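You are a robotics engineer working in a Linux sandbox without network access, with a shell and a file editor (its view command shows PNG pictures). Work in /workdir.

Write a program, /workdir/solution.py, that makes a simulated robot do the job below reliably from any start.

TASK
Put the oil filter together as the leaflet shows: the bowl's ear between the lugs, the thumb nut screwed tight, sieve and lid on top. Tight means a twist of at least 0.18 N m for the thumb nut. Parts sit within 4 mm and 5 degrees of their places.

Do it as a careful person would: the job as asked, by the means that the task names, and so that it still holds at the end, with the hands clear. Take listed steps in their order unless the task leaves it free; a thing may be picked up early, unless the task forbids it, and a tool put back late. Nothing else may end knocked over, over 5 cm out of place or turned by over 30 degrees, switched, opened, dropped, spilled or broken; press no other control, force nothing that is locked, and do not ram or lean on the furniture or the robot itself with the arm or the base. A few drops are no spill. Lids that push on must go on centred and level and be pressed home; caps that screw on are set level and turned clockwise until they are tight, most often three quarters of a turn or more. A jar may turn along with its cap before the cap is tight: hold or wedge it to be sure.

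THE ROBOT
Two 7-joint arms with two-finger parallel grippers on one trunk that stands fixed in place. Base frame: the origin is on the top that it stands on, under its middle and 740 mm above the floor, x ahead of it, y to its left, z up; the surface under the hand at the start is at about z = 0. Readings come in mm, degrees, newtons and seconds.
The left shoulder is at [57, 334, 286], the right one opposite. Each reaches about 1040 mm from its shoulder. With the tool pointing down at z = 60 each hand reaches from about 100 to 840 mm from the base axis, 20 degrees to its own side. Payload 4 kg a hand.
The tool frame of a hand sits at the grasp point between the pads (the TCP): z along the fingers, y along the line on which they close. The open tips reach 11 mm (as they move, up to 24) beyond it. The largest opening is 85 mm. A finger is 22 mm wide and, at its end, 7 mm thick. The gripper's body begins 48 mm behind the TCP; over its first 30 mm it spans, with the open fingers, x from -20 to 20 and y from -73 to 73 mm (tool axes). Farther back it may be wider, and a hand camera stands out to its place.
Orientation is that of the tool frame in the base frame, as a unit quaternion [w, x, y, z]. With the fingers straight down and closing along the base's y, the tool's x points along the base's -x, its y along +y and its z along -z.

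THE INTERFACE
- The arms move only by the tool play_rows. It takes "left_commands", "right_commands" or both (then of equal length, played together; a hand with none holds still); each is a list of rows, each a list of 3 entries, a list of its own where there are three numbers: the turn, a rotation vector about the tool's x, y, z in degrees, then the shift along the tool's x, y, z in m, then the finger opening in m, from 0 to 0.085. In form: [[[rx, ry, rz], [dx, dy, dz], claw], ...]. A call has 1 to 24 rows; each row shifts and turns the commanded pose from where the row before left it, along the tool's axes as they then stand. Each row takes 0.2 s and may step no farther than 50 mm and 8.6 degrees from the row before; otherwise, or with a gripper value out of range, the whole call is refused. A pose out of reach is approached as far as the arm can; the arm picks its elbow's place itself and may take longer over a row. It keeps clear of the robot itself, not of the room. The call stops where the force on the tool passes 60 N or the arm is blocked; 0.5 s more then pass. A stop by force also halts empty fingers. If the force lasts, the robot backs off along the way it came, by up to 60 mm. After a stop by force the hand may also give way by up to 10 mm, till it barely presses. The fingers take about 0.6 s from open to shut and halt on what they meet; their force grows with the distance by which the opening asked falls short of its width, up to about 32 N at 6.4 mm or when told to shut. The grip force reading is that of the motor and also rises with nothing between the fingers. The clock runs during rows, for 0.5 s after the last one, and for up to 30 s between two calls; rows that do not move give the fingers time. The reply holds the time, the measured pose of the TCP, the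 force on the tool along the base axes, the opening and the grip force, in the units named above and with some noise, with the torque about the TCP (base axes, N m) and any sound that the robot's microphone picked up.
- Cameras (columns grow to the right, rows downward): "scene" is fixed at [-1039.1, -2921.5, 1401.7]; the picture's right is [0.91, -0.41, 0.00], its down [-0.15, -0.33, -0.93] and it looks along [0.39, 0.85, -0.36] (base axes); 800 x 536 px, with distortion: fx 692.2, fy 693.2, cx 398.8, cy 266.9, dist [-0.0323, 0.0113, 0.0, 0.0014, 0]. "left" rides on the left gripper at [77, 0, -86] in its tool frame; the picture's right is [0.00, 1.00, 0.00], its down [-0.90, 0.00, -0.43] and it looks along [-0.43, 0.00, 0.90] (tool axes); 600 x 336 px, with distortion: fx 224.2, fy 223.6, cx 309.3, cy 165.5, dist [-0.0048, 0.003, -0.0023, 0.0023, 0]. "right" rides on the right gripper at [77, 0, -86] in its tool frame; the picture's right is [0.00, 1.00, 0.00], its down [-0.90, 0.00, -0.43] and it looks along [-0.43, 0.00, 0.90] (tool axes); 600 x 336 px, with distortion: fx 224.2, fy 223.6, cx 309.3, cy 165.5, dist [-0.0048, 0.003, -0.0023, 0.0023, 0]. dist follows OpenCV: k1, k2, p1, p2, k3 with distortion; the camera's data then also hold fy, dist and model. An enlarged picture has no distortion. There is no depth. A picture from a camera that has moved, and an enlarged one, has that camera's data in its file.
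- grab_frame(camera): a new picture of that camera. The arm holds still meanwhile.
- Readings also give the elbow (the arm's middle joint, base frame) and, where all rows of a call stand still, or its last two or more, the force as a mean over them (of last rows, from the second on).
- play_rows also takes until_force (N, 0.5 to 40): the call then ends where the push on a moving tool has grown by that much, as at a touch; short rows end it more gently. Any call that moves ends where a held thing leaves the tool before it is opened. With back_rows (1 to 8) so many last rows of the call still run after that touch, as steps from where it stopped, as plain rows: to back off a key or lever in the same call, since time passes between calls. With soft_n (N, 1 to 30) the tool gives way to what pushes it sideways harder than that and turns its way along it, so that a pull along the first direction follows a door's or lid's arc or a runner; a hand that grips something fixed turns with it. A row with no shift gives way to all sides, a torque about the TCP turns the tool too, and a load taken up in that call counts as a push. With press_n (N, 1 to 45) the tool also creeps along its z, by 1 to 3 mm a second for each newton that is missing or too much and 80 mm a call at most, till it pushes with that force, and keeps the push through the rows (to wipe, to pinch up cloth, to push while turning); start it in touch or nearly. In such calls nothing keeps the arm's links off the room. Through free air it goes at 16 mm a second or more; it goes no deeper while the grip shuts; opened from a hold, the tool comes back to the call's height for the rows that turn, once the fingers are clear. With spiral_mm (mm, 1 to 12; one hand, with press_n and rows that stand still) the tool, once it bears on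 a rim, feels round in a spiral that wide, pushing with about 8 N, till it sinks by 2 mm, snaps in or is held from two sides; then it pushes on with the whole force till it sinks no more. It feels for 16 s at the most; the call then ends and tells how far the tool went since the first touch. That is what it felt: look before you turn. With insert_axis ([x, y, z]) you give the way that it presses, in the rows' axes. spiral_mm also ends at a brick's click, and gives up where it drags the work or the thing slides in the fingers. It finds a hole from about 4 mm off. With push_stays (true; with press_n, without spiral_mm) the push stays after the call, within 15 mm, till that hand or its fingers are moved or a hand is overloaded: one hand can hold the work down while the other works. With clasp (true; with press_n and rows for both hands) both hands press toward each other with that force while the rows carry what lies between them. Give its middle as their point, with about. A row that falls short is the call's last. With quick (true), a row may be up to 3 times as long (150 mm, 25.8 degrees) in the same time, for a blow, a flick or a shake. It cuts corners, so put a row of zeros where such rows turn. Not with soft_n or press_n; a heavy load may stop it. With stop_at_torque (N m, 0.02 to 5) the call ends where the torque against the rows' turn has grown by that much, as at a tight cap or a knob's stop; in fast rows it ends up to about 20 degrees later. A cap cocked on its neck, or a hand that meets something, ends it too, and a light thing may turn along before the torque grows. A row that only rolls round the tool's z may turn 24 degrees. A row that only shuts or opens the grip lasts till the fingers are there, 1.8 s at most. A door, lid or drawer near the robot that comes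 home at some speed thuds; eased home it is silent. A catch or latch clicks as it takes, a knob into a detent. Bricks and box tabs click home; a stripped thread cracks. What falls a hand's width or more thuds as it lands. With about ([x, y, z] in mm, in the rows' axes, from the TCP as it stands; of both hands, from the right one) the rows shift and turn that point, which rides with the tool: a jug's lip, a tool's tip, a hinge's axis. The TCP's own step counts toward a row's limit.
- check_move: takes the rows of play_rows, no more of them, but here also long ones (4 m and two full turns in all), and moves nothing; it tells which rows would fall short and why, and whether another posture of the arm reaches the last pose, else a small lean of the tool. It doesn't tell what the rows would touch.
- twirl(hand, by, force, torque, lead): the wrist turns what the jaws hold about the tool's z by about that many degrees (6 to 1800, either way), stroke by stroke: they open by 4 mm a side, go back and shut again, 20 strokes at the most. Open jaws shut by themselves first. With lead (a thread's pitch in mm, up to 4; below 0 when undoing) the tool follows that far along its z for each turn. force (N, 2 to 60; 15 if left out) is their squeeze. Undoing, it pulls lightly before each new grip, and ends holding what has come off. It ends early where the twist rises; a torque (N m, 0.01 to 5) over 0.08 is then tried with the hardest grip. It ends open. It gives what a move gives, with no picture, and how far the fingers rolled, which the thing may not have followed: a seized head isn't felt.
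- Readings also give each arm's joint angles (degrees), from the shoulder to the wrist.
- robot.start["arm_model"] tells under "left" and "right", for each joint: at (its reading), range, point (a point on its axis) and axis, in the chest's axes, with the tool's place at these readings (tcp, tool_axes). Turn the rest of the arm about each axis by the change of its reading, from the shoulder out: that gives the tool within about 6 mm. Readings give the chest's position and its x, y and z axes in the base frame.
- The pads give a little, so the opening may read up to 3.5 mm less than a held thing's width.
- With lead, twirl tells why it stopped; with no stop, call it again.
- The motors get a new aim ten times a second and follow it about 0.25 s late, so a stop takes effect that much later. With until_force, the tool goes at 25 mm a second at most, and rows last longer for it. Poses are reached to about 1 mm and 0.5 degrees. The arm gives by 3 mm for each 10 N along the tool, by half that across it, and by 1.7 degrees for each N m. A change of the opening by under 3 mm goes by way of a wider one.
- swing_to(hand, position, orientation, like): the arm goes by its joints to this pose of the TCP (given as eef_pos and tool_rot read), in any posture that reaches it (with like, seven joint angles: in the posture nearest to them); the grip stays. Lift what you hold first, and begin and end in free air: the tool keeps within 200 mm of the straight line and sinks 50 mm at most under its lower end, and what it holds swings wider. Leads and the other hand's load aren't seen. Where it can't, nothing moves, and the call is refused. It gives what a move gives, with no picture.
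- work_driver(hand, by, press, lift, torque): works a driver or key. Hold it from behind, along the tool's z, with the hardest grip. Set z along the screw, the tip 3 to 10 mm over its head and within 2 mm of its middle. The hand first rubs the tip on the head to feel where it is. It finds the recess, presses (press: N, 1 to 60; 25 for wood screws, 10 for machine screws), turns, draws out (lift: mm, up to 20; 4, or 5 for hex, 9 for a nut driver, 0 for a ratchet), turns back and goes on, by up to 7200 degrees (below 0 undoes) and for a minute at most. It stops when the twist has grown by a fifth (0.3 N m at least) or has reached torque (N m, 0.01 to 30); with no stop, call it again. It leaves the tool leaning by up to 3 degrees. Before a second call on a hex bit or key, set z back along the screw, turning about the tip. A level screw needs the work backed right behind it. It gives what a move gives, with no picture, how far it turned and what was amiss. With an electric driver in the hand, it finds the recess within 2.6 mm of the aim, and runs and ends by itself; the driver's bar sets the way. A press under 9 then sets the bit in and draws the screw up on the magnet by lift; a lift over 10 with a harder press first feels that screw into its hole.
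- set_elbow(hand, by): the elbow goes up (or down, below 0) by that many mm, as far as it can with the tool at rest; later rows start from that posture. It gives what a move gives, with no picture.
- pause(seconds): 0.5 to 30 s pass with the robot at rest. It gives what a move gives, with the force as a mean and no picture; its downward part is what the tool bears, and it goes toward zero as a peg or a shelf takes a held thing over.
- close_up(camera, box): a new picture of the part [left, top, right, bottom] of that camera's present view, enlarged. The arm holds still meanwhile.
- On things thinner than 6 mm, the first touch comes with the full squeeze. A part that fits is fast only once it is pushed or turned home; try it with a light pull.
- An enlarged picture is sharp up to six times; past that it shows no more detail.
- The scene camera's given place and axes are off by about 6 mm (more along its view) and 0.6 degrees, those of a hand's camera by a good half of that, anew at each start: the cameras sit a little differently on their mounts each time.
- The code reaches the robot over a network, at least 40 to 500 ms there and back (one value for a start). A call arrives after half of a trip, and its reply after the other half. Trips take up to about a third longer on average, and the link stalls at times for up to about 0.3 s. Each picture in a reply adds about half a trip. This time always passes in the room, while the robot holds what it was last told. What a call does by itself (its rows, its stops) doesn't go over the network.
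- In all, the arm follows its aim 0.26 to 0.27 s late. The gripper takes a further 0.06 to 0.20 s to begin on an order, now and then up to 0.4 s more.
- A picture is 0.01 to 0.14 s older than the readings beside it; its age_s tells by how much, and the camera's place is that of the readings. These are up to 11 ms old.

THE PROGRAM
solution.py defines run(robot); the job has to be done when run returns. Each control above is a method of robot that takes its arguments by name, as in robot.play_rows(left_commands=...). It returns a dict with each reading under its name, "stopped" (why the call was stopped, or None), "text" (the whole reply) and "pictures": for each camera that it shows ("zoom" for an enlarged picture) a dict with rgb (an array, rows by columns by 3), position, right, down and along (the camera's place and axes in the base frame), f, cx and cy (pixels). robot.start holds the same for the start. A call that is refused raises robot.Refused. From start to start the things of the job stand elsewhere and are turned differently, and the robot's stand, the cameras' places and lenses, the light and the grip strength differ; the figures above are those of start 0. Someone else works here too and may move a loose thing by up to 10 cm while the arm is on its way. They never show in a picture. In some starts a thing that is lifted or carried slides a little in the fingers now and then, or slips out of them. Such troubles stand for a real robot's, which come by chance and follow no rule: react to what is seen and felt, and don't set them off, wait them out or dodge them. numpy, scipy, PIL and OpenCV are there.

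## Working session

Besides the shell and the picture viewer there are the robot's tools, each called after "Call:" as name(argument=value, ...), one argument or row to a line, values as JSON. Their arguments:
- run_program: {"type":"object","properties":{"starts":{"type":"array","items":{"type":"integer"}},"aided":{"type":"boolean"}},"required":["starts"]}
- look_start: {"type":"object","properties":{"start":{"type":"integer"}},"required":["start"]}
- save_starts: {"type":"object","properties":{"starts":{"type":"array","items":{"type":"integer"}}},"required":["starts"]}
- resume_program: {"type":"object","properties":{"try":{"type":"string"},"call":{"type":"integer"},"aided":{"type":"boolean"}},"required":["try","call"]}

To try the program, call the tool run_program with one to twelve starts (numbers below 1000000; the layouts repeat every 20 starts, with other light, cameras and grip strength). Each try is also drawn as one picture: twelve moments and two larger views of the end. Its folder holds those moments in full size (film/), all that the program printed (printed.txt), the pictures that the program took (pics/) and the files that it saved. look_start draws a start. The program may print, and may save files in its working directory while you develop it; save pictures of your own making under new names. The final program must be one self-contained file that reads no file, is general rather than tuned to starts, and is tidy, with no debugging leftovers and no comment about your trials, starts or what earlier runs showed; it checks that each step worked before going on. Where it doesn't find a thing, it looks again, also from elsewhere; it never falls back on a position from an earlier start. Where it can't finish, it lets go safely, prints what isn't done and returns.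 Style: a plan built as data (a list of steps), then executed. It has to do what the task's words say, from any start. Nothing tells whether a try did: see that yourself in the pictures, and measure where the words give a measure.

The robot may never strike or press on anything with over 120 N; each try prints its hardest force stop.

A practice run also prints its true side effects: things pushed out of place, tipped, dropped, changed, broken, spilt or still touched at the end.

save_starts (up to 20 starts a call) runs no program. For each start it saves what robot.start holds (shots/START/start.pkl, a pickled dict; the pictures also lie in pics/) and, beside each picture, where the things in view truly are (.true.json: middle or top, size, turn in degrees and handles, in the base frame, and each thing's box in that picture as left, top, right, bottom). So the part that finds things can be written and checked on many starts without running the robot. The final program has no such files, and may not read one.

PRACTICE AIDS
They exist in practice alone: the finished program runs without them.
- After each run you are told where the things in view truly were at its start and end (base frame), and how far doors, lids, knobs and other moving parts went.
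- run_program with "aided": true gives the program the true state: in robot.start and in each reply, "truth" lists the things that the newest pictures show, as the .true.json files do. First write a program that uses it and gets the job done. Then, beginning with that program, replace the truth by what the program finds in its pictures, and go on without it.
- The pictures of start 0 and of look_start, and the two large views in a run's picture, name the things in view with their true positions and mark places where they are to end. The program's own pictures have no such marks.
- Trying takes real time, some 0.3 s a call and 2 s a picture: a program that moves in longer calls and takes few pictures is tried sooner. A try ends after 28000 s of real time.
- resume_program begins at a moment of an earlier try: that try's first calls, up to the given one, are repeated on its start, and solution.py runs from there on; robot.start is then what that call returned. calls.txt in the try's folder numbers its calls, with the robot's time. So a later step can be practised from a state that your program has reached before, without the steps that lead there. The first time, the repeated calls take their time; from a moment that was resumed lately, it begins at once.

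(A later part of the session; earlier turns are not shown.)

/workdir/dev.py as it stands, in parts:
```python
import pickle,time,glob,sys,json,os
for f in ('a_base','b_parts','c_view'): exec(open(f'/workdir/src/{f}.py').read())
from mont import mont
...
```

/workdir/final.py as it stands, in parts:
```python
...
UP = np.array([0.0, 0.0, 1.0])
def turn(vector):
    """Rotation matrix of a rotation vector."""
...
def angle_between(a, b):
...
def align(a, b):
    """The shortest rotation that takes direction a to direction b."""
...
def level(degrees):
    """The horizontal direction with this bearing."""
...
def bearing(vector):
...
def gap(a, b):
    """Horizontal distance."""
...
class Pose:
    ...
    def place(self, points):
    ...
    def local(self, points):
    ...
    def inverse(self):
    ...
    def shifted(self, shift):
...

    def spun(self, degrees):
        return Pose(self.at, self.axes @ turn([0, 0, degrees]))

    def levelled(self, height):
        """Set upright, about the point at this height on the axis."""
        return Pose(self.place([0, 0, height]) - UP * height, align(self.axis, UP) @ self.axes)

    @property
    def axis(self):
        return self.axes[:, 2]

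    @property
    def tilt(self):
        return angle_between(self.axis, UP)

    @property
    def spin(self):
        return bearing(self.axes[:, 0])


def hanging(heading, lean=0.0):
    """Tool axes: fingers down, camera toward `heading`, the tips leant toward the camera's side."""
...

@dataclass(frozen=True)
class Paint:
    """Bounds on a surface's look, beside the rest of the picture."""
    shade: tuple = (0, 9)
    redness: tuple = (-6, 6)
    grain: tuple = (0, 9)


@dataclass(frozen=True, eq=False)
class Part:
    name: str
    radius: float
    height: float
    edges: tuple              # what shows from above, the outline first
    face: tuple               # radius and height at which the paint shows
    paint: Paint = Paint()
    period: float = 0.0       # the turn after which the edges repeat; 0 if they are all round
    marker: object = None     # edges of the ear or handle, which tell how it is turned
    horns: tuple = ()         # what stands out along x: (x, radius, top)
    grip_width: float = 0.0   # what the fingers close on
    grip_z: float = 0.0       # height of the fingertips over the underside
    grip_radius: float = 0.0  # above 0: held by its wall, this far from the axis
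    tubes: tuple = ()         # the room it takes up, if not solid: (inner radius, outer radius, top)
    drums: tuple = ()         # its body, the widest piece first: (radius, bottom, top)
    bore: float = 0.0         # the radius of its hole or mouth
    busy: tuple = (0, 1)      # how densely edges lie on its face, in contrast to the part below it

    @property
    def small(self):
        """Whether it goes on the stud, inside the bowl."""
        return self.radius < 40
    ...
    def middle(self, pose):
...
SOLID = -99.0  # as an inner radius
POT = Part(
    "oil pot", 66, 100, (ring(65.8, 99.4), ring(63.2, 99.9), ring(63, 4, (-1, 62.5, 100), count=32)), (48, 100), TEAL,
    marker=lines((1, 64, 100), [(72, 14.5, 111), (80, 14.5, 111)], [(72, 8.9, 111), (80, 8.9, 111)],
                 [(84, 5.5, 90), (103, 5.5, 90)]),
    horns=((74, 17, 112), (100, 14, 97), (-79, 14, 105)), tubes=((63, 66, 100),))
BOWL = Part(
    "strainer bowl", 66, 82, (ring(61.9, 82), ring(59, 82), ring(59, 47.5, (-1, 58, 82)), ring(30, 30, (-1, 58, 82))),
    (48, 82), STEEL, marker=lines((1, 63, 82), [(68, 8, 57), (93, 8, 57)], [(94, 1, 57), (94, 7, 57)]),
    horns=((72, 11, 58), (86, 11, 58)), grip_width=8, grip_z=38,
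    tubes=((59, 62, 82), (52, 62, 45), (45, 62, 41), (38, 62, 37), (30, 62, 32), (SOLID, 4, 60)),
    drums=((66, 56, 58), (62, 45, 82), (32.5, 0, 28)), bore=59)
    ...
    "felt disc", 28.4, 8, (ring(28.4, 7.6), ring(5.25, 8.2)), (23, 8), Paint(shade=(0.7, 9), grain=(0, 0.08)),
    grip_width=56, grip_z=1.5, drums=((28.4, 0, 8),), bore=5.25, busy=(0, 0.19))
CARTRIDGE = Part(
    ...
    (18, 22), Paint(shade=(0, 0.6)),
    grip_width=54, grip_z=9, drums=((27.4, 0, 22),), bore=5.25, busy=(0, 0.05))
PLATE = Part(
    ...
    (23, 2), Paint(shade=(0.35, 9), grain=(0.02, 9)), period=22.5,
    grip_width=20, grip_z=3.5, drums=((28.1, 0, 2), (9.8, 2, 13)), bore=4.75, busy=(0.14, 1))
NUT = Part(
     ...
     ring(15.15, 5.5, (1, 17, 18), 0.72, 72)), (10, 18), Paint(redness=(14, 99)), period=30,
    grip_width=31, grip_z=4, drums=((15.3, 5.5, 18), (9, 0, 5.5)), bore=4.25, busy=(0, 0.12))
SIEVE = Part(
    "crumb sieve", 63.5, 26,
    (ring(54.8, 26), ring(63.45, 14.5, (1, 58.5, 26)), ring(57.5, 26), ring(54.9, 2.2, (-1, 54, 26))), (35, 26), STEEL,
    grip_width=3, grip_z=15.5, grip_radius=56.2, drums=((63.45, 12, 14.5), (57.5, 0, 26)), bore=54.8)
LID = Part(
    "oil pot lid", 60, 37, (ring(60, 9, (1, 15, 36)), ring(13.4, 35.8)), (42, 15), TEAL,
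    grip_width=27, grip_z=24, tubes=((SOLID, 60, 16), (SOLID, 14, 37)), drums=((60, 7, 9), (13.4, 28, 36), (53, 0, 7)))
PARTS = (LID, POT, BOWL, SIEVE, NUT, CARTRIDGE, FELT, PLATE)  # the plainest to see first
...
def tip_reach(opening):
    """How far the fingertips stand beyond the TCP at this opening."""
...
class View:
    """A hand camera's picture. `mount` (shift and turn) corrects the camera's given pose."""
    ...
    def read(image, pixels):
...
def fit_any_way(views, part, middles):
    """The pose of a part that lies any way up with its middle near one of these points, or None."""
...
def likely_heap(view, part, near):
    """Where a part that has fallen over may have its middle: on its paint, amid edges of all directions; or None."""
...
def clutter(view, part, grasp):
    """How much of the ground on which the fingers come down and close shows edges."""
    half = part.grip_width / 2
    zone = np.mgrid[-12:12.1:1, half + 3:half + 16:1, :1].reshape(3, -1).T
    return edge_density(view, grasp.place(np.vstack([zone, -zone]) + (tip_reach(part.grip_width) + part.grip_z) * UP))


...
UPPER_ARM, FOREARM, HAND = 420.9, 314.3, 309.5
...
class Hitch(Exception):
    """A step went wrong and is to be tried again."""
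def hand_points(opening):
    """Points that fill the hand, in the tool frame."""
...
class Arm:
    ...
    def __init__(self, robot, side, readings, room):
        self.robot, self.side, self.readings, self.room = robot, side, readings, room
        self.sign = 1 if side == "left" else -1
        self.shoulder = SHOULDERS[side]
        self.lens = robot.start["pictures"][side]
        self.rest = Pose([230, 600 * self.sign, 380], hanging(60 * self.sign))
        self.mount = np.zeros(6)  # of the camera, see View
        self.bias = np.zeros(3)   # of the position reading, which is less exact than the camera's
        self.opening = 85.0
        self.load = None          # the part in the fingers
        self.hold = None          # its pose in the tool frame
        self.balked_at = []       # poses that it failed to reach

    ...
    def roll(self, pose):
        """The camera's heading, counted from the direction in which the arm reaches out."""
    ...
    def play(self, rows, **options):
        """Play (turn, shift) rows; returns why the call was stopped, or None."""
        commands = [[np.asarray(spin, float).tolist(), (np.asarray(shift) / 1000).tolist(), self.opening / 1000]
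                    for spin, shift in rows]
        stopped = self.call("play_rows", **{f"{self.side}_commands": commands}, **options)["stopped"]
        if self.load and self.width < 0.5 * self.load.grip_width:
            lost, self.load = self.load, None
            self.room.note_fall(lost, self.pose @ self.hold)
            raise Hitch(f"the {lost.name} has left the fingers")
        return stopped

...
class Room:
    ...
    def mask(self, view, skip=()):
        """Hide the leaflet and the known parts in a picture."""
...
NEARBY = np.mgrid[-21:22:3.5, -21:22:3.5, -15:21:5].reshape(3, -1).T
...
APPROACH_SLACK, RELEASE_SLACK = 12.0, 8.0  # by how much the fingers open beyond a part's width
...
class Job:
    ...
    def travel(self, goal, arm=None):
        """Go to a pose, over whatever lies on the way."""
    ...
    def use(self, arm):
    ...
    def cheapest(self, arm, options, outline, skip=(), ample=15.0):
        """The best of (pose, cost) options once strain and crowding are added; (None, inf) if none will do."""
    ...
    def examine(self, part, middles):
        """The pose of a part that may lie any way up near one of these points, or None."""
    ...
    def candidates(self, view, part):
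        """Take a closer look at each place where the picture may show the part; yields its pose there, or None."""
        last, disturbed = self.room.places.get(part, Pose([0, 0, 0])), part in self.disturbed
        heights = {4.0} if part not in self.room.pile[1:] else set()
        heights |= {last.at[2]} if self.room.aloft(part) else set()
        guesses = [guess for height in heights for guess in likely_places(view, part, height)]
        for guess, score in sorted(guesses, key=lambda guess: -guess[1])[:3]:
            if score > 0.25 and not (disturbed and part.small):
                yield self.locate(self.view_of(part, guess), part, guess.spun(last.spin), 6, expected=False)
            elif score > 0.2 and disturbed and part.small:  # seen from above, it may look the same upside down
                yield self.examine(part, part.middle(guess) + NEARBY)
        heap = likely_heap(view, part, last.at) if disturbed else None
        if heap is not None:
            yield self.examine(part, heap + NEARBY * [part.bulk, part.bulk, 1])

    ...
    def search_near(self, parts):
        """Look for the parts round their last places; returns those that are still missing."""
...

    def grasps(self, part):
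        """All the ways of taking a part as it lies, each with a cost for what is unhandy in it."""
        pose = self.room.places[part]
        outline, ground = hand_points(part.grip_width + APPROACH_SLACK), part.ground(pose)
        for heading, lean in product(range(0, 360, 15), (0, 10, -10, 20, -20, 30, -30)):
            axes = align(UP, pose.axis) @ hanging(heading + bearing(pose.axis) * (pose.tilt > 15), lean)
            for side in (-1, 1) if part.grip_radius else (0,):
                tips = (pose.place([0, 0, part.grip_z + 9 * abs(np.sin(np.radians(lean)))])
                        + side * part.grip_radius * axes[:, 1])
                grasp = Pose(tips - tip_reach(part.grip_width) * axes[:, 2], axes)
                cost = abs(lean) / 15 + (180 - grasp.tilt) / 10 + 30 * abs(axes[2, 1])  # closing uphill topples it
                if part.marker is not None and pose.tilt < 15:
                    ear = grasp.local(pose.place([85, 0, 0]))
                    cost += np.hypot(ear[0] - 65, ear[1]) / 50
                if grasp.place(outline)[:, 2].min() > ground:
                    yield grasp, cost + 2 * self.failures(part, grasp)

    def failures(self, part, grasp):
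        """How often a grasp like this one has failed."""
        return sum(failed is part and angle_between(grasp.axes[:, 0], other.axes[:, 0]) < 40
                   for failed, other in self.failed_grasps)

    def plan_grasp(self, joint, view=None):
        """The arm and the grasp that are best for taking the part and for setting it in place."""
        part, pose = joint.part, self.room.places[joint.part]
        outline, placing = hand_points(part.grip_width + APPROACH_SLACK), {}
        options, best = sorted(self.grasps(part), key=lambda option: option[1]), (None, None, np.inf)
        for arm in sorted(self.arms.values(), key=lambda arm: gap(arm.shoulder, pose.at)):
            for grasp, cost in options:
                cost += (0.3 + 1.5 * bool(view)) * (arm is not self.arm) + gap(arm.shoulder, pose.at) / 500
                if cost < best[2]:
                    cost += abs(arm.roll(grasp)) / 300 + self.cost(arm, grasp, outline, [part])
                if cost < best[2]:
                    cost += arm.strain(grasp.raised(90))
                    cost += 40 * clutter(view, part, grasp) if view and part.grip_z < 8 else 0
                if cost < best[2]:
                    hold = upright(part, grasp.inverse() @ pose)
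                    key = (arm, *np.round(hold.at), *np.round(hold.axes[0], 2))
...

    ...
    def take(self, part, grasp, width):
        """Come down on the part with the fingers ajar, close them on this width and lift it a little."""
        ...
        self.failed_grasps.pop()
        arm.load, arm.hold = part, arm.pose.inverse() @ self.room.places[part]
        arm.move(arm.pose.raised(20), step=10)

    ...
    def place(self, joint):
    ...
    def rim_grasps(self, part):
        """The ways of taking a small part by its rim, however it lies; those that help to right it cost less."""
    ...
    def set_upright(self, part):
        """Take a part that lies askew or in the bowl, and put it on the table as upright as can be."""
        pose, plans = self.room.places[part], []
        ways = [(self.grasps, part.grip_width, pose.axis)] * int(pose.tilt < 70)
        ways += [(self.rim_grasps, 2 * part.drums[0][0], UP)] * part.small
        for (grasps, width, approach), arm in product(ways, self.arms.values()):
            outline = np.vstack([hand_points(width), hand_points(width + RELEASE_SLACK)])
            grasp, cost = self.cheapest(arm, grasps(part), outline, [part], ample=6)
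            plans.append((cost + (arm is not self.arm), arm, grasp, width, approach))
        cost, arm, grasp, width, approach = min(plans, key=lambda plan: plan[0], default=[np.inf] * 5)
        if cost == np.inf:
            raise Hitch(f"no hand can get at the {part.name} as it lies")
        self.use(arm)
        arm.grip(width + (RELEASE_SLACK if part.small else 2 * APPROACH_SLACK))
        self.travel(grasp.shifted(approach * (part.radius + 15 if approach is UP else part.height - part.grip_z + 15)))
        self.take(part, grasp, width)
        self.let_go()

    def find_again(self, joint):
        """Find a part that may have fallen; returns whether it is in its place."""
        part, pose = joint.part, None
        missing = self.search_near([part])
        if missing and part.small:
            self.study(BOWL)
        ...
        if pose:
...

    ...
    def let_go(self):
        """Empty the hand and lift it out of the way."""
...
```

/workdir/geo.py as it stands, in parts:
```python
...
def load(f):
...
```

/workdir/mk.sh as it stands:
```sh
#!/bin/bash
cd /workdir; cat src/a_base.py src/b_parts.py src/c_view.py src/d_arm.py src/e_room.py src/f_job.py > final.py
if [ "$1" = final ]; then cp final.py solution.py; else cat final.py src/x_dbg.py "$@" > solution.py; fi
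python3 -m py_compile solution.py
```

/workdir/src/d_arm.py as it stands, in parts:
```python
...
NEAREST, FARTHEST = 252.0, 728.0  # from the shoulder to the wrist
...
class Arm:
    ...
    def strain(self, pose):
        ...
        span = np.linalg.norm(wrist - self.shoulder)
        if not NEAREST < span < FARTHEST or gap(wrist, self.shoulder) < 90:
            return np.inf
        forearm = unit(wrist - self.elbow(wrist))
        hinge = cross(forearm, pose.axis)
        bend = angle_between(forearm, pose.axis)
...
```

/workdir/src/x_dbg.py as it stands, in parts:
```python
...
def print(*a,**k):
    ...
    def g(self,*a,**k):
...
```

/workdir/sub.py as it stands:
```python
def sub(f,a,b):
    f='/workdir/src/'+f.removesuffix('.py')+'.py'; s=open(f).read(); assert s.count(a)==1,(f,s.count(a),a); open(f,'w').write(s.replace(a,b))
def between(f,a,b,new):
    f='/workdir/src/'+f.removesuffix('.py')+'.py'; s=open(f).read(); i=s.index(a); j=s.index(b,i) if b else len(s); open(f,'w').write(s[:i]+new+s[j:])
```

```bash
cd /workdir && cat > /tmp/e.py <<'EOF'
from sub import *
import re
sub('b_parts','''@dataclass(frozen=True, eq=False)
class Part:''','''@dataclass(frozen=True)
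class Grip:
    width: float         # of what the fingers close on
    z: float             # height of the fingertips over the underside
    radius: float = 0.0  # above 0: they close on the wall, this far from the axis
    slant: int = 30      # how far the hand may lean from the axis of a part that has fallen over


@dataclass(frozen=True, eq=False)
class Part:''')
sub('b_parts','''    grip_width: float = 0.0   # what the fingers close on
    grip_z: float = 0.0       # height of the fingertips over the underside
    grip_radius: float = 0.0  # above 0: held by its wall, this far from the axis
''','''    grips: tuple = ()         # where it can be held, the usual place first
''')
sub('b_parts','''    @property
    def small(self):''','''    @property
    def grip(self):
        return self.grips[0]

    @property
    def small(self):''')
sub('b_parts','grip_width=8, grip_z=38,','grips=(Grip(8, 38), Grip(3, 70, radius=60.5, slant=60)),')
sub('b_parts','grip_width=56, grip_z=1.5,','grips=(Grip(56, 1.5),),')
sub('b_parts','grip_width=54, grip_z=9,','grips=(Grip(54, 9),),')
sub('b_parts','grip_width=20, grip_z=3.5,','grips=(Grip(20, 3.5),),')
sub('b_parts','grip_width=31, grip_z=4,','grips=(Grip(31, 4),),')
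sub('b_parts','grip_width=3, grip_z=15.5, grip_radius=56.2,','grips=(Grip(3, 15.5, radius=56.2, slant=60),),')
sub('b_parts','''grip_width=27, grip_z=24, tubes=((SOLID, 60, 16), (SOLID, 14, 37)), drums''','''grips=(Grip(27, 24, slant=60),), tubes=((SOLID, 60, 16), (SOLID, 14, 37)),
    drums''')
sub('d_arm','0.5 * self.load.grip_width','0.5 * self.span')
sub('d_arm','''        self.balked_at = []  ''','''        self.span = 0.0           # its width between the fingers
        self.balked_at = []  ''')
sub('f_job','''arm.load, arm.hold = part, arm.pose.inverse() @ self.room.places[part]''','''arm.load, arm.hold, arm.span = part, arm.pose.inverse() @ self.room.places[part], width''')
between('f_job','    def grasps(self, part):','    def failures(','''    def grasps(self, part, grip, slant):
        """The ways of taking a part as it lies, each with a cost for what is unhandy in it."""
        pose = self.room.places[part]
        outline, ground = hand_points(grip.width + APPROACH_SLACK), part.ground(pose)
        for heading, lean in product(range(0, 360, 15), sorted(range(slant, -slant - 1, -10), key=abs)):
            axes = align(UP, pose.axis) @ hanging(heading + bearing(pose.axis) * (pose.tilt > 15), lean)
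            for side in (-1, 1) if grip.radius else (0,):
                tips = pose.place([0, 0, grip.z + 9 * abs(np.sin(np.radians(lean)))]) + side * grip.radius * axes[:, 1]
                grasp = Pose(tips - tip_reach(grip.width) * axes[:, 2], axes)
                cost = abs(lean) / 15 + (180 - grasp.tilt) / 10 + 30 * abs(axes[2, 1])  # closing uphill topples it
                if part.marker is not None and pose.tilt < 15:
                    ear = grasp.local(pose.place([85, 0, 0]))
                    cost += np.hypot(ear[0] - 65, ear[1]) / 50
                if grasp.place(outline)[:, 2].min() > ground:
                    yield grasp, cost + 2 * self.failures(part, grasp)

''')
sub('f_job','''        options, best = sorted(self.grasps(part), key=lambda option: option[1]), (None, None, np.inf)
''','''        options, best = sorted(self.grasps(part, part.grip, 30), key=lambda option: option[1]), (None, None, np.inf)
''')
between('f_job','        pose, plans = self.room.places[part], []','        self.take(part, grasp, width)\n        self.let_go()','''        pose, plans = self.room.places[part], []
        ways = [(list(self.grasps(part, grip, grip.slant)), grip.width, (part.height - grip.z + 15) * pose.axis)
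                for grip in part.grips if pose.tilt < grip.slant + 40]
        if part.small:
            ways.append((list(self.rim_grasps(part)), 2 * part.drums[0][0], (part.radius + 15) * UP))
        for (grasps, width, standoff), arm in product(ways, self.arms.values()):
            outline = np.vstack([hand_points(width), hand_points(width + RELEASE_SLACK)])
            grasp, cost = self.cheapest(arm, grasps, outline, [part], ample=6)
            plans.append((cost + (arm is not self.arm), arm, grasp, width, standoff))
        cost, arm, grasp, width, standoff = min(plans, key=lambda plan: plan[0], default=[np.inf] * 5)
        if cost == np.inf:
            raise Hitch(f"no hand can get at the {part.name} as it lies")
        self.use(arm)
        arm.grip(width + (RELEASE_SLACK if part.small else 2 * APPROACH_SLACK))
        self.travel(grasp.shifted(standoff))
''')
sub('f_job','''        heap = likely_heap(view, part, last.at) if disturbed else None
''','''        heap = likely_heap(view, part, last.at) if disturbed else None
''')
for f in ('c_view','f_job','y_drop'):
    p=f'/workdir/src/{f}.py'; s=open(p).read()
    s=s.replace('.grip_width','.grip.width').replace('.grip_z','.grip.z').replace('.grip_radius','.grip.radius'); open(p,'w').write(s)
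sub('f_job','''        part, pose = joint.part, None
        missing = self.search_near([part])
        if missing and part.small:''','''        part, last = joint.part, self.room.places[joint.part]
        pose = self.examine(part, part.middle(last) + NEARBY) if last.tilt > 45 else None
        missing = not pose and self.search_near([part])
        if missing and part.small:''')
EOF
python3 /tmp/e.py && ./mk.sh && cat > t_up.py <<'EOF'
exec(open('/workdir/final.py').read())
import pickle,glob,time,sys
np.set_printoptions(suppress=True,precision=1,linewidth=170)
BY={p.name:p for p in PARTS}
def true_pose(t):
    p=BY[t['name']]; c=np.array(t['centre'],float); y=t['yaw']
    return Pose(c-(12.2*level(y) if p is POT else 13.5*level(y) if p is BOWL else 0)-UP*(56 if p is POT else p.height/2),turn([0,0,y]))
class R:
    start={'pictures':{'left':{},'right':{}}}
def job_of(run,ns,part):
    T={}
    for f in sorted(glob.glob(f'runs/{run}/p*.pkl')):
        if int(f[-7:-4])<=ns[0]: T.update({t['name']:t for t in pickle.load(open(f,'rb'))['truth']})
    j=Job(R); room=j.room
    for p in PARTS: room.places[p]=room.homes[p]=true_pose(T[p.name])
    room.pile=[POT]+[p for p in (BOWL,SIEVE) if room.places[p].at[2]>35 and p is not part]
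    c=T['oil filter leaflet']['centre']; room.leaflet=Pose([c[0]-98,c[1],0])
    views=[]
    for n in ns:
        p=pickle.load(open(f'runs/{run}/p{n:03d}.pkl','rb')); v=View(p,p['mount'],85); room.mask(v,[part,LID]); views.append(v)
    pose=fit_any_way(views,part,np.array(T[part.name]['centre'])+NEARBY[::7]); room.places[part]=pose
    return j
if __name__=='__main__':
  try: J=pickle.load(open('/tmp/j.pkl','rb'))
  except Exception: J={}
  for run,ns,part in (('029_start177',(147,149,151),LID),('029_start183',(126,128,130),SIEVE),('029_start185',(78,80,82),BOWL)):
    if run not in J:
        j=job_of(run,ns,part); J[run]=({p.name:v for p,v in j.room.places.items()},[p.name for p in j.room.pile],j.room.leaflet); pickle.dump(J,open('/tmp/j.pkl','wb'))
    j=Job(R); pl,pile,j.room.leaflet=J[run]; j.room.places={BY[k]:v for k,v in pl.items()}; j.room.pile=[BY[k] for k in pile]
    pose=j.room.places[part]; print(run,pose.at,pose.axis)
    for grip in part.grips:
        G=list(j.grasps(part,grip,grip.slant))
        for arm in j.arms.values():
            t=time.time(); g,c=j.cheapest(arm,G,np.vstack([hand_points(grip.width),hand_points(grip.width+8)]),[part],ample=6)
            print('  ',grip,arm.side,round(c,1),g and (g.at,f'lean {180-g.tilt:.0f} roll {arm.roll(g):.0f} slant {angle_between(-g.axis,pose.axis):.0f}',g.place([0,0,-HAND])),f'{time.time()-t:.1f}s')
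EOF
python3 t_up.py
```

```text
029_start177 [264.1 216.4  56.4] [-0.9 -0.4  0.2]
   Grip(width=27, z=24, radius=0.0, slant=60) left 14.7 (array([231. , 195.6,  84.8]), 'lean 23 roll 57 slant 60', array([169.8,  92. , 370. ])) 0.0s
   Grip(width=27, z=24, radius=0.0, slant=60) right 5.8 (array([229. , 200.6,  85.5]), 'lean 18 roll -48 slant 60', array([140.9, 160.9, 379.6])) 0.0sTraceback (most recent call last):
  File "/workdir/t_up.py", line 30, in <module>
    pose=j.room.places[part]; print(run,pose.at,pose.axis)
                                        ^^^^^^^
AttributeError: 'NoneType' object has no attribute 'at'
```

```bash
cd /workdir && cat > /tmp/e.py <<'EOF'
from sub import *
sub('d_arm','''        if not NEAREST < span < FARTHEST or gap(wrist, self.shoulder) < 90:
            return np.inf''','''        if not NEAREST < span < FARTHEST or gap(wrist, self.shoulder) < 90:
            return np.inf
        if gap(wrist, self.shoulder * [1, -1, 1]) < 150:  # the other arm stands there
            return np.inf''')
EOF
python3 /tmp/e.py; ./mk.sh; python3 - <<'EOF'
import pickle,sys
sys.argv=['x']
exec(open('/workdir/t_up.py').read().split("if __name__")[0])
J=pickle.load(open('/tmp/j.pkl','rb')); J.pop('029_start183',None); pickle.dump(J,open('/tmp/j.pkl','wb'))
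EOF
sed -i 's/NEARBY\[::7\]/NEARBY/; s/room.mask(v,\[part,LID\]); views/room.mask(v,[part,LID]+room.pile); views/' t_up.py; python3 t_up.py
```

```text
029_start177 [264.1 216.4  56.4] [-0.9 -0.4  0.2]
   Grip(width=27, z=24, radius=0.0, slant=60) left 14.7 (array([231. , 195.6,  84.8]), 'lean 23 roll 57 slant 60', array([169.8,  92. , 370. ])) 0.0s
   Grip(width=27, z=24, radius=0.0, slant=60) right 5.8 (array([229. , 200.6,  85.5]), 'lean 18 roll -48 slant 60', array([140.9, 160.9, 379.6])) 0.0s
029_start183 [473.6  95.5  59.3] [ 0.8 -0.6  0.1]
   Grip(width=3, z=15.5, radius=56.2, slant=60) left 6.5 (array([469.1,  30.3,  83.2]), 'lean 25 roll 1 slant 60', array([577. , -44.6, 363.5])) 0.0s
   Grip(width=3, z=15.5, radius=56.2, slant=60) right 6.5 (array([469.1,  30.3,  83.2]), 'lean 25 roll -76 slant 60', array([577. , -44.6, 363.5])) 0.0s
029_start185 [325.3 315.1  34.1] [-0.8 -0.   0.5]
   Grip(width=8, z=38, radius=0.0, slant=30) left inf None 0.0s
   Grip(width=8, z=38, radius=0.0, slant=30) right 30.5 (array([274.8, 303.6,  72.8]), 'lean 48 roll 64 slant 30', array([ 91.2, 165.7, 280.2])) 0.0s
   Grip(width=3, z=70, radius=60.5, slant=60) left 5.9 (array([261.4, 253.3,  99.4]), 'lean 2 roll 22 slant 60', array([271.8, 253.5, 408.7])) 0.0s
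   Grip(width=3, z=70, radius=60.5, slant=60) right 4.1 (array([257.9, 253.2,  98.7]), 'lean 8 roll 110 slant 50', array([214.5, 252.3, 405.2])) 0.0s
```

```bash
cd /workdir && ./mk.sh src/y_drop.py
```

```text
(no output)
```

Call:
run_program(
  starts=[177,183,185,153,158,187,188,189,190,191,192,193],
  aided=true,
)

```text
start 177: the program ran to its end; ended at 274 s after 125 calls; force stops 0; side effects: none; picture: runs/030_start177/film.png
truly, at the start (base frame, mm): oil pot middle [364.0, 254.0, 56.0], turned -160.0 degrees; strainer bowl middle [274.0, 500.0, 49.0], turned 36.0 degrees; felt disc middle [214.0, -207.0, 4.0], turned 107.0 degrees; charcoal cartridge middle [459.0, 83.0, 19.0], turned 43.0 degrees; pressure plate middle [597.0, -96.0, 7.0], turned -157.0 degrees; crumb sieve middle [429.0, 505.0, 21.0], turned -86.0 degrees; oil pot lid middle [333.0, 11.0, 27.0], turned -91.0 degrees; thumb nut middle [479.0, -47.0, 17.0], turned -144.0 degrees; oil filter leaflet middle [630.0, 234.0, 133.0], turned -90.0 degrees; beige prep board middle [352.0, -44.0, 7.0], turned -91.0 degrees; grey prep board middle [341.0, 498.0, 4.0], turned -86.0 degrees
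truly, at the end (base frame, mm): oil pot middle [364.0, 254.0, 56.0], turned -160.0 degrees; strainer bowl middle [362.0, 254.0, 85.0], turned -160.0 degrees; felt disc middle [214.0, -207.0, 4.0], turned 107.0 degrees; charcoal cartridge middle [459.0, 83.0, 19.0], turned 43.0 degrees; pressure plate middle [597.0, -96.0, 7.0], turned -157.0 degrees; crumb sieve middle [429.0, 505.0, 21.0], turned -86.0 degrees; oil pot lid middle [333.0, 11.0, 27.0], turned -91.0 degrees; thumb nut middle [479.0, -47.0, 17.0], turned -144.0 degrees; oil filter leaflet middle [630.0, 234.0, 133.0], turned -90.0 degrees; grey prep board middle [341.0, 498.0, 4.0], turned -86.0 degrees
[176] DROP strainer bowl row 3/24 at [263. 494.  60.] off pile 262 call 73
[176] set the bowl in the pot, its ear between the lugs: dropped on purpose
[213] DROP strainer bowl row 13/24 at [262. 497.  59.] off pile 265 call 92
[213] set the bowl in the pot, its ear between the lugs: dropped on purpose
[274] RECOVERED strainer bowl

start 183: the program ran to its end; ended at 314 s after 124 calls; force stops 0; side effects: none; picture: runs/030_start183/film.png
truly, at the start (base frame, mm): oil pot middle [401.0, 134.0, 56.0], turned -132.0 degrees; strainer bowl middle [253.0, 415.0, 49.0], turned 96.0 degrees; felt disc middle [233.0, -236.0, 12.0], turned -49.0 degrees; charcoal cartridge middle [478.0, -312.0, 11.0], turned -134.0 degrees; pressure plate middle [446.0, -179.0, 15.0], turned -177.0 degrees; crumb sieve middle [430.0, 398.0, 21.0], turned -94.0 degrees; oil pot lid middle [345.0, -76.0, 27.0], turned -90.0 degrees; thumb nut middle [516.0, -156.0, 17.0], turned 162.0 degrees; oil filter leaflet middle [633.0, 147.0, 133.0], turned -90.0 degrees; beige prep board middle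 [365.0, -131.0, 7.0], turned -90.0 degrees; grey prep board middle [343.0, 405.0, 4.0], turned -94.0 degrees
truly, at the end (base frame, mm): oil pot middle [401.0, 134.0, 56.0], turned -131.0 degrees; strainer bowl middle [400.0, 132.0, 85.0], turned -132.0 degrees; felt disc middle [233.0, -236.0, 12.0], turned -49.0 degrees; charcoal cartridge middle [478.0, -312.0, 11.0], turned -134.0 degrees; pressure plate middle [446.0, -179.0, 15.0], turned -177.0 degrees; crumb sieve middle [432.0, 399.0, 21.0], turned -94.0 degrees; oil pot lid middle [345.0, -76.0, 27.0], turned -90.0 degrees; thumb nut middle [516.0, -156.0, 17.0], turned 162.0 degrees; oil filter leaflet middle [633.0, 147.0, 133.0], turned -90.0 degrees; grey prep board middle [343.0, 405.0, 4.0], turned -94.0 degrees; beige prep board middle [365.0, -131.0, 7.0], turned -90.0 degrees
[201] DROP strainer bowl row 7/24 at [337. 355.  66.] off pile 224 call 73
[201] set the bowl in the pot, its ear between the lugs: dropped on purpose
[243] DROP strainer bowl row 4/24 at [337. 367.  61.] off pile 236 call 92
[243] set the bowl in the pot, its ear between the lugs: dropped on purpose
[313] RECOVERED strainer bowl

start 185: the program ran to its end; ended at 447 s after 214 calls; force stops 0; side effects: oilpot bowl was dropped, not set down; picture: runs/030_start185/film.png
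truly, at the start (base frame, mm): oil pot middle [345.0, 184.0, 56.0], turned -103.0 degrees; strainer bowl middle [225.0, 430.0, 49.0], turned 34.0 degrees; felt disc middle [418.0, -49.0, 12.0], turned 2.0 degrees; charcoal cartridge middle [551.0, -95.0, 11.0], turned 1.0 degrees; pressure plate middle [377.0, -270.0, 7.0], turned -178.0 degrees; crumb sieve middle [379.0, 427.0, 21.0], turned -88.0 degrees; oil pot lid middle [295.0, -26.0, 27.0], turned -90.0 degrees; thumb nut middle [447.0, -161.0, 17.0], turned -90.0 degrees; beige prep board middle [315.0, -81.0, 7.0], turned -90.0 degrees; oil filter leaflet middle [580.0, 184.0, 133.0], turned -90.0 degrees
truly, at the end (base frame, mm): oil pot middle [347.0, 183.0, 56.0], turned -106.0 degrees; strainer bowl middle [348.0, 182.0, 85.0], turned -106.0 degrees; felt disc middle [418.0, -49.0, 12.0], turned 2.0 degrees; charcoal cartridge middle [551.0, -95.0, 11.0], turned 1.0 degrees; pressure plate middle [377.0, -270.0, 7.0], turned -178.0 degrees; crumb sieve middle [380.0, 429.0, 21.0], turned -88.0 degrees; oil pot lid middle [295.0, -26.0, 27.0], turned -90.0 degrees; thumb nut middle [447.0, -161.0, 17.0], turned -90.0 degrees; oil filter leaflet middle [580.0, 184.0, 133.0], turned -90.0 degrees; grey prep board middle [291.0, 425.0, 4.0], turned -88.0 degrees; beige prep board middle [315.0, -81.0, 7.0], turned -90.0 degrees
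[180] DROP strainer bowl row 16/24 at [335. 307. 127.] off pile 114 call 74
[180] set the bowl in the pot, its ear between the lugs: dropped on purpose
[214] DROP strainer bowl row 13/14 at [216. 217. 134.] off pile 135 call 93
[214] set the bowl in the pot, its ear between the lugs: dropped on purpose
[340] set the bowl in the pot, its ear between the lugs: the strainer bowl doesn't sit right in the fingers
[446] RECOVERED strainer bowl

start 153: the program ran to its end; ended at 379 s after 156 calls; force stops 0; side effects: none; picture: runs/030_start153/film.png
truly, at the start (base frame, mm): oil pot middle [365.0, 184.0, 56.0], turned -90.0 degrees; strainer bowl middle [247.0, 439.0, 49.0], turned -163.0 degrees; felt disc middle [416.0, -275.0, 4.0], turned -163.0 degrees; charcoal cartridge middle [462.0, -103.0, 19.0], turned 178.0 degrees; pressure plate middle [499.0, -252.0, 7.0], turned 177.0 degrees; crumb sieve middle [436.0, 452.0, 21.0], turned -96.0 degrees; oil pot lid middle [345.0, -26.0, 27.0], turned -90.0 degrees; thumb nut middle [497.0, -161.0, 17.0], turned -90.0 degrees; oil filter leaflet middle [630.0, 184.0, 133.0], turned -90.0 degrees; beige prep board middle [365.0, -81.0, 7.0], turned -90.0 degrees
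truly, at the end (base frame, mm): oil pot middle [365.0, 184.0, 56.0], turned -90.0 degrees; strainer bowl middle [365.0, 182.0, 85.0], turned -89.0 degrees; felt disc middle [416.0, -275.0, 4.0], turned -163.0 degrees; charcoal cartridge middle [462.0, -103.0, 19.0], turned 178.0 degrees; pressure plate middle [499.0, -252.0, 7.0], turned 177.0 degrees; crumb sieve middle [436.0, 452.0, 21.0], turned -96.0 degrees; oil pot lid middle [345.0, -26.0, 27.0], turned -90.0 degrees; thumb nut middle [497.0, -161.0, 17.0], turned -90.0 degrees; oil filter leaflet middle [630.0, 184.0, 133.0], turned -90.0 degrees; grey prep board middle [348.0, 461.0, 4.0], turned -96.0 degrees; beige prep board middle [365.0, -81.0, 7.0], turned -90.0 degrees
[187] DROP strainer bowl row 13/17 at [234. 223. 132.] off pile 135 call 73
[187] set the bowl in the pot, its ear between the lugs: dropped on purpose
[263] DROP strainer bowl row 9/13 at [447. 307. 135.] off pile 138 call 106
[263] set the bowl in the pot, its ear between the lugs: dropped on purpose
[379] RECOVERED strainer bowl

start 158: the program ran to its end; ended at 363 s after 166 calls; force stops 0; side effects: oilpot lid was dropped, not set down; picture: runs/030_start158/film.png
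truly, at the start (base frame, mm): oil pot middle [353.0, 133.0, 56.0], turned -172.0 degrees; strainer bowl middle [277.0, 373.0, 49.0], turned -6.0 degrees; felt disc middle [116.0, -110.0, 4.0], turned 78.0 degrees; charcoal cartridge middle [201.0, -194.0, 18.0], turned -155.0 degrees; pressure plate middle [566.0, -183.0, 7.0], turned -20.0 degrees; crumb sieve middle [443.0, 381.0, 21.0], turned -92.0 degrees; oil pot lid middle [334.0, -62.0, 27.0], turned -169.0 degrees; thumb nut middle [497.0, -211.0, 17.0], turned -90.0 degrees; beige prep board middle [365.0, -131.0, 7.0], turned -90.0 degrees; oil filter leaflet middle [630.0, 134.0, 133.0], turned -90.0 degrees; grey prep board middle [355.0, 384.0, 4.0], turned -92.0 degrees
truly, at the end (base frame, mm): oil pot middle [353.0, 133.0, 56.0], turned -172.0 degrees; strainer bowl middle [351.0, 132.0, 85.0], turned -172.0 degrees; felt disc middle [116.0, -110.0, 4.0], turned 78.0 degrees; charcoal cartridge middle [201.0, -194.0, 18.0], turned -155.0 degrees; pressure plate middle [566.0, -183.0, 7.0], turned -20.0 degrees; crumb sieve middle [366.0, 134.0, 127.0], turned -127.0 degrees; oil pot lid middle [366.0, 134.0, 152.0], turned -131.0 degrees; thumb nut middle [497.0, -211.0, 17.0], turned -90.0 degrees; oil filter leaflet middle [630.0, 134.0, 133.0], turned -90.0 degrees; grey prep board middle [355.0, 384.0, 4.0], turned -92.0 degrees
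[283] DROP oil pot lid row 7/9 at [284.  23. 161.] off pile 136 call 118
[283] put the lid on: dropped on purpose
[313] DROP oil pot lid row 4/10 at [256.  61. 167.] off pile 129 call 136
[313] put the lid on: dropped on purpose
[362] RECOVERED oil pot lid

start 187: the program ran to its end; ended at 1104 s after 332 calls; force stops 0; side effects: none; picture: runs/030_start187/film.png
truly, at the start (base frame, mm): oil pot middle [370.0, 136.0, 56.0], turned -163.0 degrees; strainer bowl middle [238.0, 357.0, 49.0], turned -156.0 degrees; felt disc middle [224.0, -171.0, 12.0], turned 113.0 degrees; charcoal cartridge middle [627.0, -235.0, 11.0], turned 97.0 degrees; pressure plate middle [397.0, -176.0, 15.0], turned -178.0 degrees; crumb sieve middle [428.0, 370.0, 21.0], turned -96.0 degrees; oil pot lid middle [345.0, -76.0, 27.0], turned -90.0 degrees; thumb nut middle [504.0, -226.0, 17.0], turned 31.0 degrees; oil filter leaflet middle [630.0, 134.0, 133.0], turned -90.0 degrees; beige prep board middle [365.0, -131.0, 7.0], turned -90.0 degrees; grey prep board middle [341.0, 380.0, 4.0], turned -96.0 degrees
truly, at the end (base frame, mm): oil pot middle [370.0, 136.0, 56.0], turned -163.0 degrees; strainer bowl middle [369.0, 136.0, 85.0], turned -163.0 degrees; felt disc middle [224.0, -171.0, 12.0], turned 113.0 degrees; charcoal cartridge middle [627.0, -235.0, 11.0], turned 97.0 degrees; pressure plate middle [397.0, -176.0, 15.0], turned -178.0 degrees; crumb sieve middle [383.0, 140.0, 127.0], turned -71.0 degrees; oil pot lid middle [345.0, -76.0, 27.0], turned -90.0 degrees; thumb nut middle [504.0, -226.0, 17.0], turned 31.0 degrees; oil filter leaflet middle [630.0, 134.0, 133.0], turned -90.0 degrees; beige prep board middle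 [365.0, -131.0, 7.0], turned -90.0 degrees; grey prep board middle [341.0, 380.0, 4.0], turned -96.0 degrees
[242] DROP crumb sieve row 13/19 at [427. 374.   7.] off pile 239 call 92
[242] set the sieve on the bowl: dropped on purpose
[283] DROP crumb sieve row 14/18 at [319.  19. 147.] off pile 136 call 110
[283] set the sieve on the bowl: dropped on purpose
[580] set the sieve on the bowl: swing_to was refused: it found no way there; nothing moved
[1104] RECOVERED crumb sieve

start 188: the program ran to its end; ended at 634 s after 252 calls; force stops 0; side effects: none; picture: runs/030_start188/film.png
truly, at the start (base frame, mm): oil pot middle [227.0, 238.0, 56.0], turned -4.0 degrees; strainer bowl middle [174.0, 462.0, 49.0], turned 172.0 degrees; felt disc middle [103.0, 60.0, 12.0], turned -132.0 degrees; charcoal cartridge middle [301.0, -89.0, 19.0], turned -52.0 degrees; pressure plate middle [312.0, -233.0, 7.0], turned -34.0 degrees; crumb sieve middle [342.0, 515.0, 21.0], turned -88.0 degrees; oil pot lid middle [245.0, 24.0, 27.0], turned -90.0 degrees; thumb nut middle [406.0, -92.0, 17.0], turned -104.0 degrees; oil filter leaflet middle [530.0, 234.0, 133.0], turned -90.0 degrees; grey prep board middle [254.0, 511.0, 4.0], turned -88.0 degrees; beige prep board middle [265.0, -31.0, 7.0], turned -90.0 degrees
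truly, at the end (base frame, mm): oil pot middle [227.0, 238.0, 56.0], turned -4.0 degrees; strainer bowl middle [229.0, 238.0, 85.0], turned -5.0 degrees; felt disc middle [103.0, 60.0, 12.0], turned -132.0 degrees; charcoal cartridge middle [301.0, -89.0, 19.0], turned -52.0 degrees; pressure plate middle [312.0, -233.0, 7.0], turned -34.0 degrees; crumb sieve middle [216.0, 241.0, 127.0], turned 133.0 degrees; oil pot lid middle [216.0, 240.0, 152.0], turned 126.0 degrees; thumb nut middle [406.0, -92.0, 17.0], turned -104.0 degrees; oil filter leaflet middle [530.0, 234.0, 133.0], turned -90.0 degrees; grey prep board middle [254.0, 511.0, 4.0], turned -88.0 degrees; beige prep board middle [265.0, -31.0, 7.0], turned -90.0 degrees
[278] set the bowl in the pot, its ear between the lugs: the strainer bowl doesn't sit right in the fingers
[449] DROP oil pot lid row 5/13 at [218. 110. 163.] off pile 129 call 178
[449] put the lid on: dropped on purpose
[488] DROP oil pot lid row 9/13 at [140. 128. 162.] off pile 135 call 196
[488] put the lid on: dropped on purpose
[633] RECOVERED oil pot lid

start 189: the program ran to its end; ended at 374 s after 172 calls; force stops 0; side effects: none; picture: runs/030_start189/film.png
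truly, at the start (base frame, mm): oil pot middle [254.0, 234.0, 56.0], turned -96.0 degrees; strainer bowl middle [196.0, 495.0, 49.0], turned 32.0 degrees; felt disc middle [119.0, -128.0, 12.0], turned -167.0 degrees; charcoal cartridge middle [484.0, -68.0, 11.0], turned 6.0 degrees; pressure plate middle [104.0, 81.0, 15.0], turned -6.0 degrees; crumb sieve middle [351.0, 488.0, 21.0], turned -90.0 degrees; oil pot lid middle [238.0, 28.0, 27.0], turned -91.0 degrees; thumb nut middle [369.0, -55.0, 17.0], turned 54.0 degrees; oil filter leaflet middle [530.0, 234.0, 133.0], turned -90.0 degrees; beige prep board middle [257.0, -28.0, 7.0], turned -91.0 degrees; grey prep board middle [263.0, 488.0, 4.0], turned -90.0 degrees
truly, at the end (base frame, mm): oil pot middle [254.0, 234.0, 56.0], turned -96.0 degrees; strainer bowl middle [254.0, 231.0, 85.0], turned -96.0 degrees; felt disc middle [119.0, -128.0, 12.0], turned -167.0 degrees; charcoal cartridge middle [484.0, -68.0, 11.0], turned 6.0 degrees; pressure plate middle [104.0, 81.0, 15.0], turned -6.0 degrees; crumb sieve middle [351.0, 488.0, 21.0], turned -90.0 degrees; oil pot lid middle [238.0, 28.0, 27.0], turned -91.0 degrees; thumb nut middle [369.0, -55.0, 17.0], turned 54.0 degrees; grey prep board middle [263.0, 488.0, 4.0], turned -90.0 degrees; oil filter leaflet middle [530.0, 234.0, 133.0], turned -90.0 degrees; beige prep board middle [257.0, -28.0, 7.0], turned -91.0 degrees
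[175] set the bowl in the pot, its ear between the lugs: the fingers met something beside the strainer bowl
[219] DROP strainer bowl row 15/24 at [298. 461.  63.] off pile 220 call 89
[219] set the bowl in the pot, its ear between the lugs: dropped on purpose
[254] DROP strainer bowl row 5/12 at [335. 368. 124.] off pile 147 call 108
[254] set the bowl in the pot, its ear between the lugs: dropped on purpose
[373] RECOVERED strainer bowl

start 190: the program ran to its end; ended at 904 s after 334 calls; force stops 0; side effects: oilpot lid was dropped, not set down; picture: runs/030_start190/film.png
truly, at the start (base frame, mm): oil pot middle [301.0, 238.0, 56.0], turned 116.0 degrees; strainer bowl middle [299.0, 530.0, 49.0], turned -89.0 degrees; felt disc middle [66.0, -108.0, 4.0], turned 98.0 degrees; charcoal cartridge middle [640.0, -174.0, 11.0], turned -117.0 degrees; pressure plate middle [229.0, 58.0, 15.0], turned -175.0 degrees; crumb sieve middle [445.0, 521.0, 21.0], turned -92.0 degrees; oil pot lid middle [345.0, 24.0, 27.0], turned -90.0 degrees; thumb nut middle [496.0, -52.0, 17.0], turned 88.0 degrees; beige prep board middle [365.0, -31.0, 7.0], turned -90.0 degrees; oil filter leaflet middle [630.0, 234.0, 133.0], turned -90.0 degrees; grey prep board middle [357.0, 524.0, 4.0], turned -92.0 degrees
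truly, at the end (base frame, mm): oil pot middle [301.0, 238.0, 56.0], turned 116.0 degrees; strainer bowl middle [300.0, 240.0, 85.0], turned 116.0 degrees; felt disc middle [66.0, -108.0, 4.0], turned 98.0 degrees; charcoal cartridge middle [640.0, -174.0, 11.0], turned -117.0 degrees; pressure plate middle [229.0, 58.0, 15.0], turned -175.0 degrees; crumb sieve middle [307.0, 228.0, 127.0], turned -140.0 degrees; oil pot lid middle [59.0, 74.0, 22.0], turned -112.0 degrees; thumb nut middle [496.0, -52.0, 17.0], turned 88.0 degrees; grey prep board middle [357.0, 524.0, 4.0], turned -92.0 degrees
[277] DROP oil pot lid row 6/8 at [264. 104. 161.] off pile 131 call 125
[277] put the lid on: dropped on purpose
[306] DROP oil pot lid row 13/17 at [175. 203. 162.] off pile 134 call 143
[306] put the lid on: dropped on purpose
[384] put the lid on: the left hand was held up: it fell short
[639] put the lid on: can't find the oil pot lid
[900] put the lid on: can't find the oil pot lid
[904] Not done: put the lid on; take the hands clear

start 191: the program ran to its end; ended at 585 s after 220 calls; force stops 0; side effects: none; picture: runs/030_start191/film.png
truly, at the start (base frame, mm): oil pot middle [172.0, 156.0, 56.0], turned 178.0 degrees; strainer bowl middle [262.0, 360.0, 49.0], turned 94.0 degrees; felt disc middle [198.0, -228.0, 10.0], turned 162.0 degrees; charcoal cartridge middle [329.0, 90.0, 11.0], turned 0.0 degrees; pressure plate middle [231.0, -117.0, 15.0], turned 170.0 degrees; crumb sieve middle [435.0, 372.0, 21.0], turned -86.0 degrees; oil pot lid middle [345.0, -76.0, 27.0], turned -90.0 degrees; thumb nut middle [497.0, -211.0, 17.0], turned -90.0 degrees; oil filter leaflet middle [630.0, 134.0, 133.0], turned -90.0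 degrees; beige prep board middle [365.0, -131.0, 7.0], turned -90.0 degrees; grey prep board middle [348.0, 366.0, 4.0], turned -86.0 degrees
truly, at the end (base frame, mm): oil pot middle [172.0, 156.0, 56.0], turned 178.0 degrees; strainer bowl middle [172.0, 155.0, 85.0], turned 178.0 degrees; felt disc middle [198.0, -228.0, 10.0], turned 162.0 degrees; charcoal cartridge middle [330.0, 90.0, 11.0], turned 0.0 degrees; pressure plate middle [231.0, -117.0, 15.0], turned 170.0 degrees; crumb sieve middle [186.0, 154.0, 127.0], turned -162.0 degrees; oil pot lid middle [405.0, 225.0, 19.0], turned -68.0 degrees; thumb nut middle [497.0, -211.0, 17.0], turned -90.0 degrees
[337] DROP oil pot lid row 9/11 at [313. 116. 161.] off pile 132 call 126
[337] put the lid on: dropped on purpose
[405] DROP oil pot lid row 7/11 at [285. 247. 161.] off pile 135 call 151
[405] put the lid on: dropped on purpose
[433] put the lid on: the fingers missed the oil pot lid
[483] put the lid on: the fingers missed the oil pot lid
[574] put the lid on: the fingers missed the oil pot lid
[585] Not done: put the lid on; take the hands clear

start 192: the program ran to its end; ended at 474 s after 213 calls; force stops 0; side effects: oilpot lid was dropped, not set down; picture: runs/030_start192/film.png
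truly, at the start (base frame, mm): oil pot middle [312.0, 161.0, 56.0], turned -16.0 degrees; strainer bowl middle [296.0, 433.0, 49.0], turned 32.0 degrees; felt disc middle [360.0, -264.0, 11.0], turned -170.0 degrees; charcoal cartridge middle [109.0, -63.0, 11.0], turned -153.0 degrees; pressure plate middle [505.0, -310.0, 7.0], turned -147.0 degrees; crumb sieve middle [451.0, 426.0, 21.0], turned -90.0 degrees; oil pot lid middle [331.0, -75.0, 27.0], turned 36.0 degrees; thumb nut middle [515.0, -196.0, 17.0], turned -14.0 degrees; oil filter leaflet middle [630.0, 134.0, 133.0], turned -90.0 degrees; beige prep board middle [365.0, -131.0, 7.0], turned -90.0 degrees
truly, at the end (base frame, mm): oil pot middle [312.0, 162.0, 56.0], turned -15.0 degrees; strainer bowl middle [313.0, 161.0, 85.0], turned -15.0 degrees; felt disc middle [360.0, -264.0, 11.0], turned -170.0 degrees; charcoal cartridge middle [109.0, -63.0, 11.0], turned -153.0 degrees; pressure plate middle [505.0, -310.0, 7.0], turned -147.0 degrees; crumb sieve middle [299.0, 165.0, 127.0], turned -161.0 degrees; oil pot lid middle [300.0, 165.0, 152.0], turned 41.0 degrees; thumb nut middle [515.0, -196.0, 17.0], turned -14.0 degrees; oil filter leaflet middle [630.0, 134.0, 133.0], turned -90.0 degrees; beige prep board middle [365.0, -131.0, 7.0], turned -90.0 degrees; grey prep board middle [363.0, 426.0, 4.0], turned -90.0 degrees
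[240] set the sieve on the bowl: the crumb sieve has left the fingers
[267] set the sieve on the bowl: the fingers missed the crumb sieve
[354] DROP oil pot lid row 5/11 at [407.  74. 164.] off pile 138 call 153
[354] put the lid on: dropped on purpose
[386] DROP oil pot lid row 8/10 at [419.  94. 162.] off pile 136 call 171
[386] put the lid on: dropped on purpose
[474] RECOVERED oil pot lid

start 193: the program ran to its end; ended at 952 s after 397 calls; force stops 0; side effects: none; picture: runs/030_start193/film.png
truly, at the start (base frame, mm): oil pot middle [365.0, 184.0, 56.0], turned -90.0 degrees; strainer bowl middle [247.0, 439.0, 49.0], turned -163.0 degrees; felt disc middle [415.0, -276.0, 4.0], turned -163.0 degrees; charcoal cartridge middle [462.0, -103.0, 19.0], turned 178.0 degrees; pressure plate middle [499.0, -252.0, 7.0], turned 177.0 degrees; crumb sieve middle [436.0, 452.0, 21.0], turned -96.0 degrees; oil pot lid middle [345.0, -26.0, 27.0], turned -90.0 degrees; thumb nut middle [497.0, -161.0, 17.0], turned -90.0 degrees; beige prep board middle [365.0, -81.0, 7.0], turned -90.0 degrees; oil filter leaflet middle [630.0, 184.0, 133.0], turned -90.0 degrees
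truly, at the end (base frame, mm): oil pot middle [365.0, 183.0, 56.0], turned -90.0 degrees; strainer bowl middle [365.0, 183.0, 85.0], turned -89.0 degrees; felt disc middle [415.0, -276.0, 4.0], turned -163.0 degrees; charcoal cartridge middle [462.0, -103.0, 19.0], turned 178.0 degrees; pressure plate middle [499.0, -252.0, 7.0], turned 177.0 degrees; crumb sieve middle [459.0, 338.0, 18.0], turned 58.0 degrees; oil pot lid middle [345.0, -26.0, 27.0], turned -90.0 degrees; thumb nut middle [497.0, -161.0, 17.0], turned -90.0 degrees; grey prep board middle [348.0, 461.0, 4.0], turned -96.0 degrees
[261] DROP crumb sieve row 16/18 at [328.  66. 150.] off pile 135 call 116
[261] set the sieve on the bowl: dropped on purpose
[394] DROP crumb sieve row 10/19 at [358. 167. 148.] off pile 30 call 163
[394] set the sieve on the bowl: dropped on purpose
[628] set the sieve on the bowl: the crumb sieve is no longer where it was
[797] set the sieve on the bowl: can't make out the crumb sieve
[930] set the sieve on the bowl: can't make out the crumb sieve
[952] Not done: set the sieve on the bowl; put the lid on; take the hands clear
```

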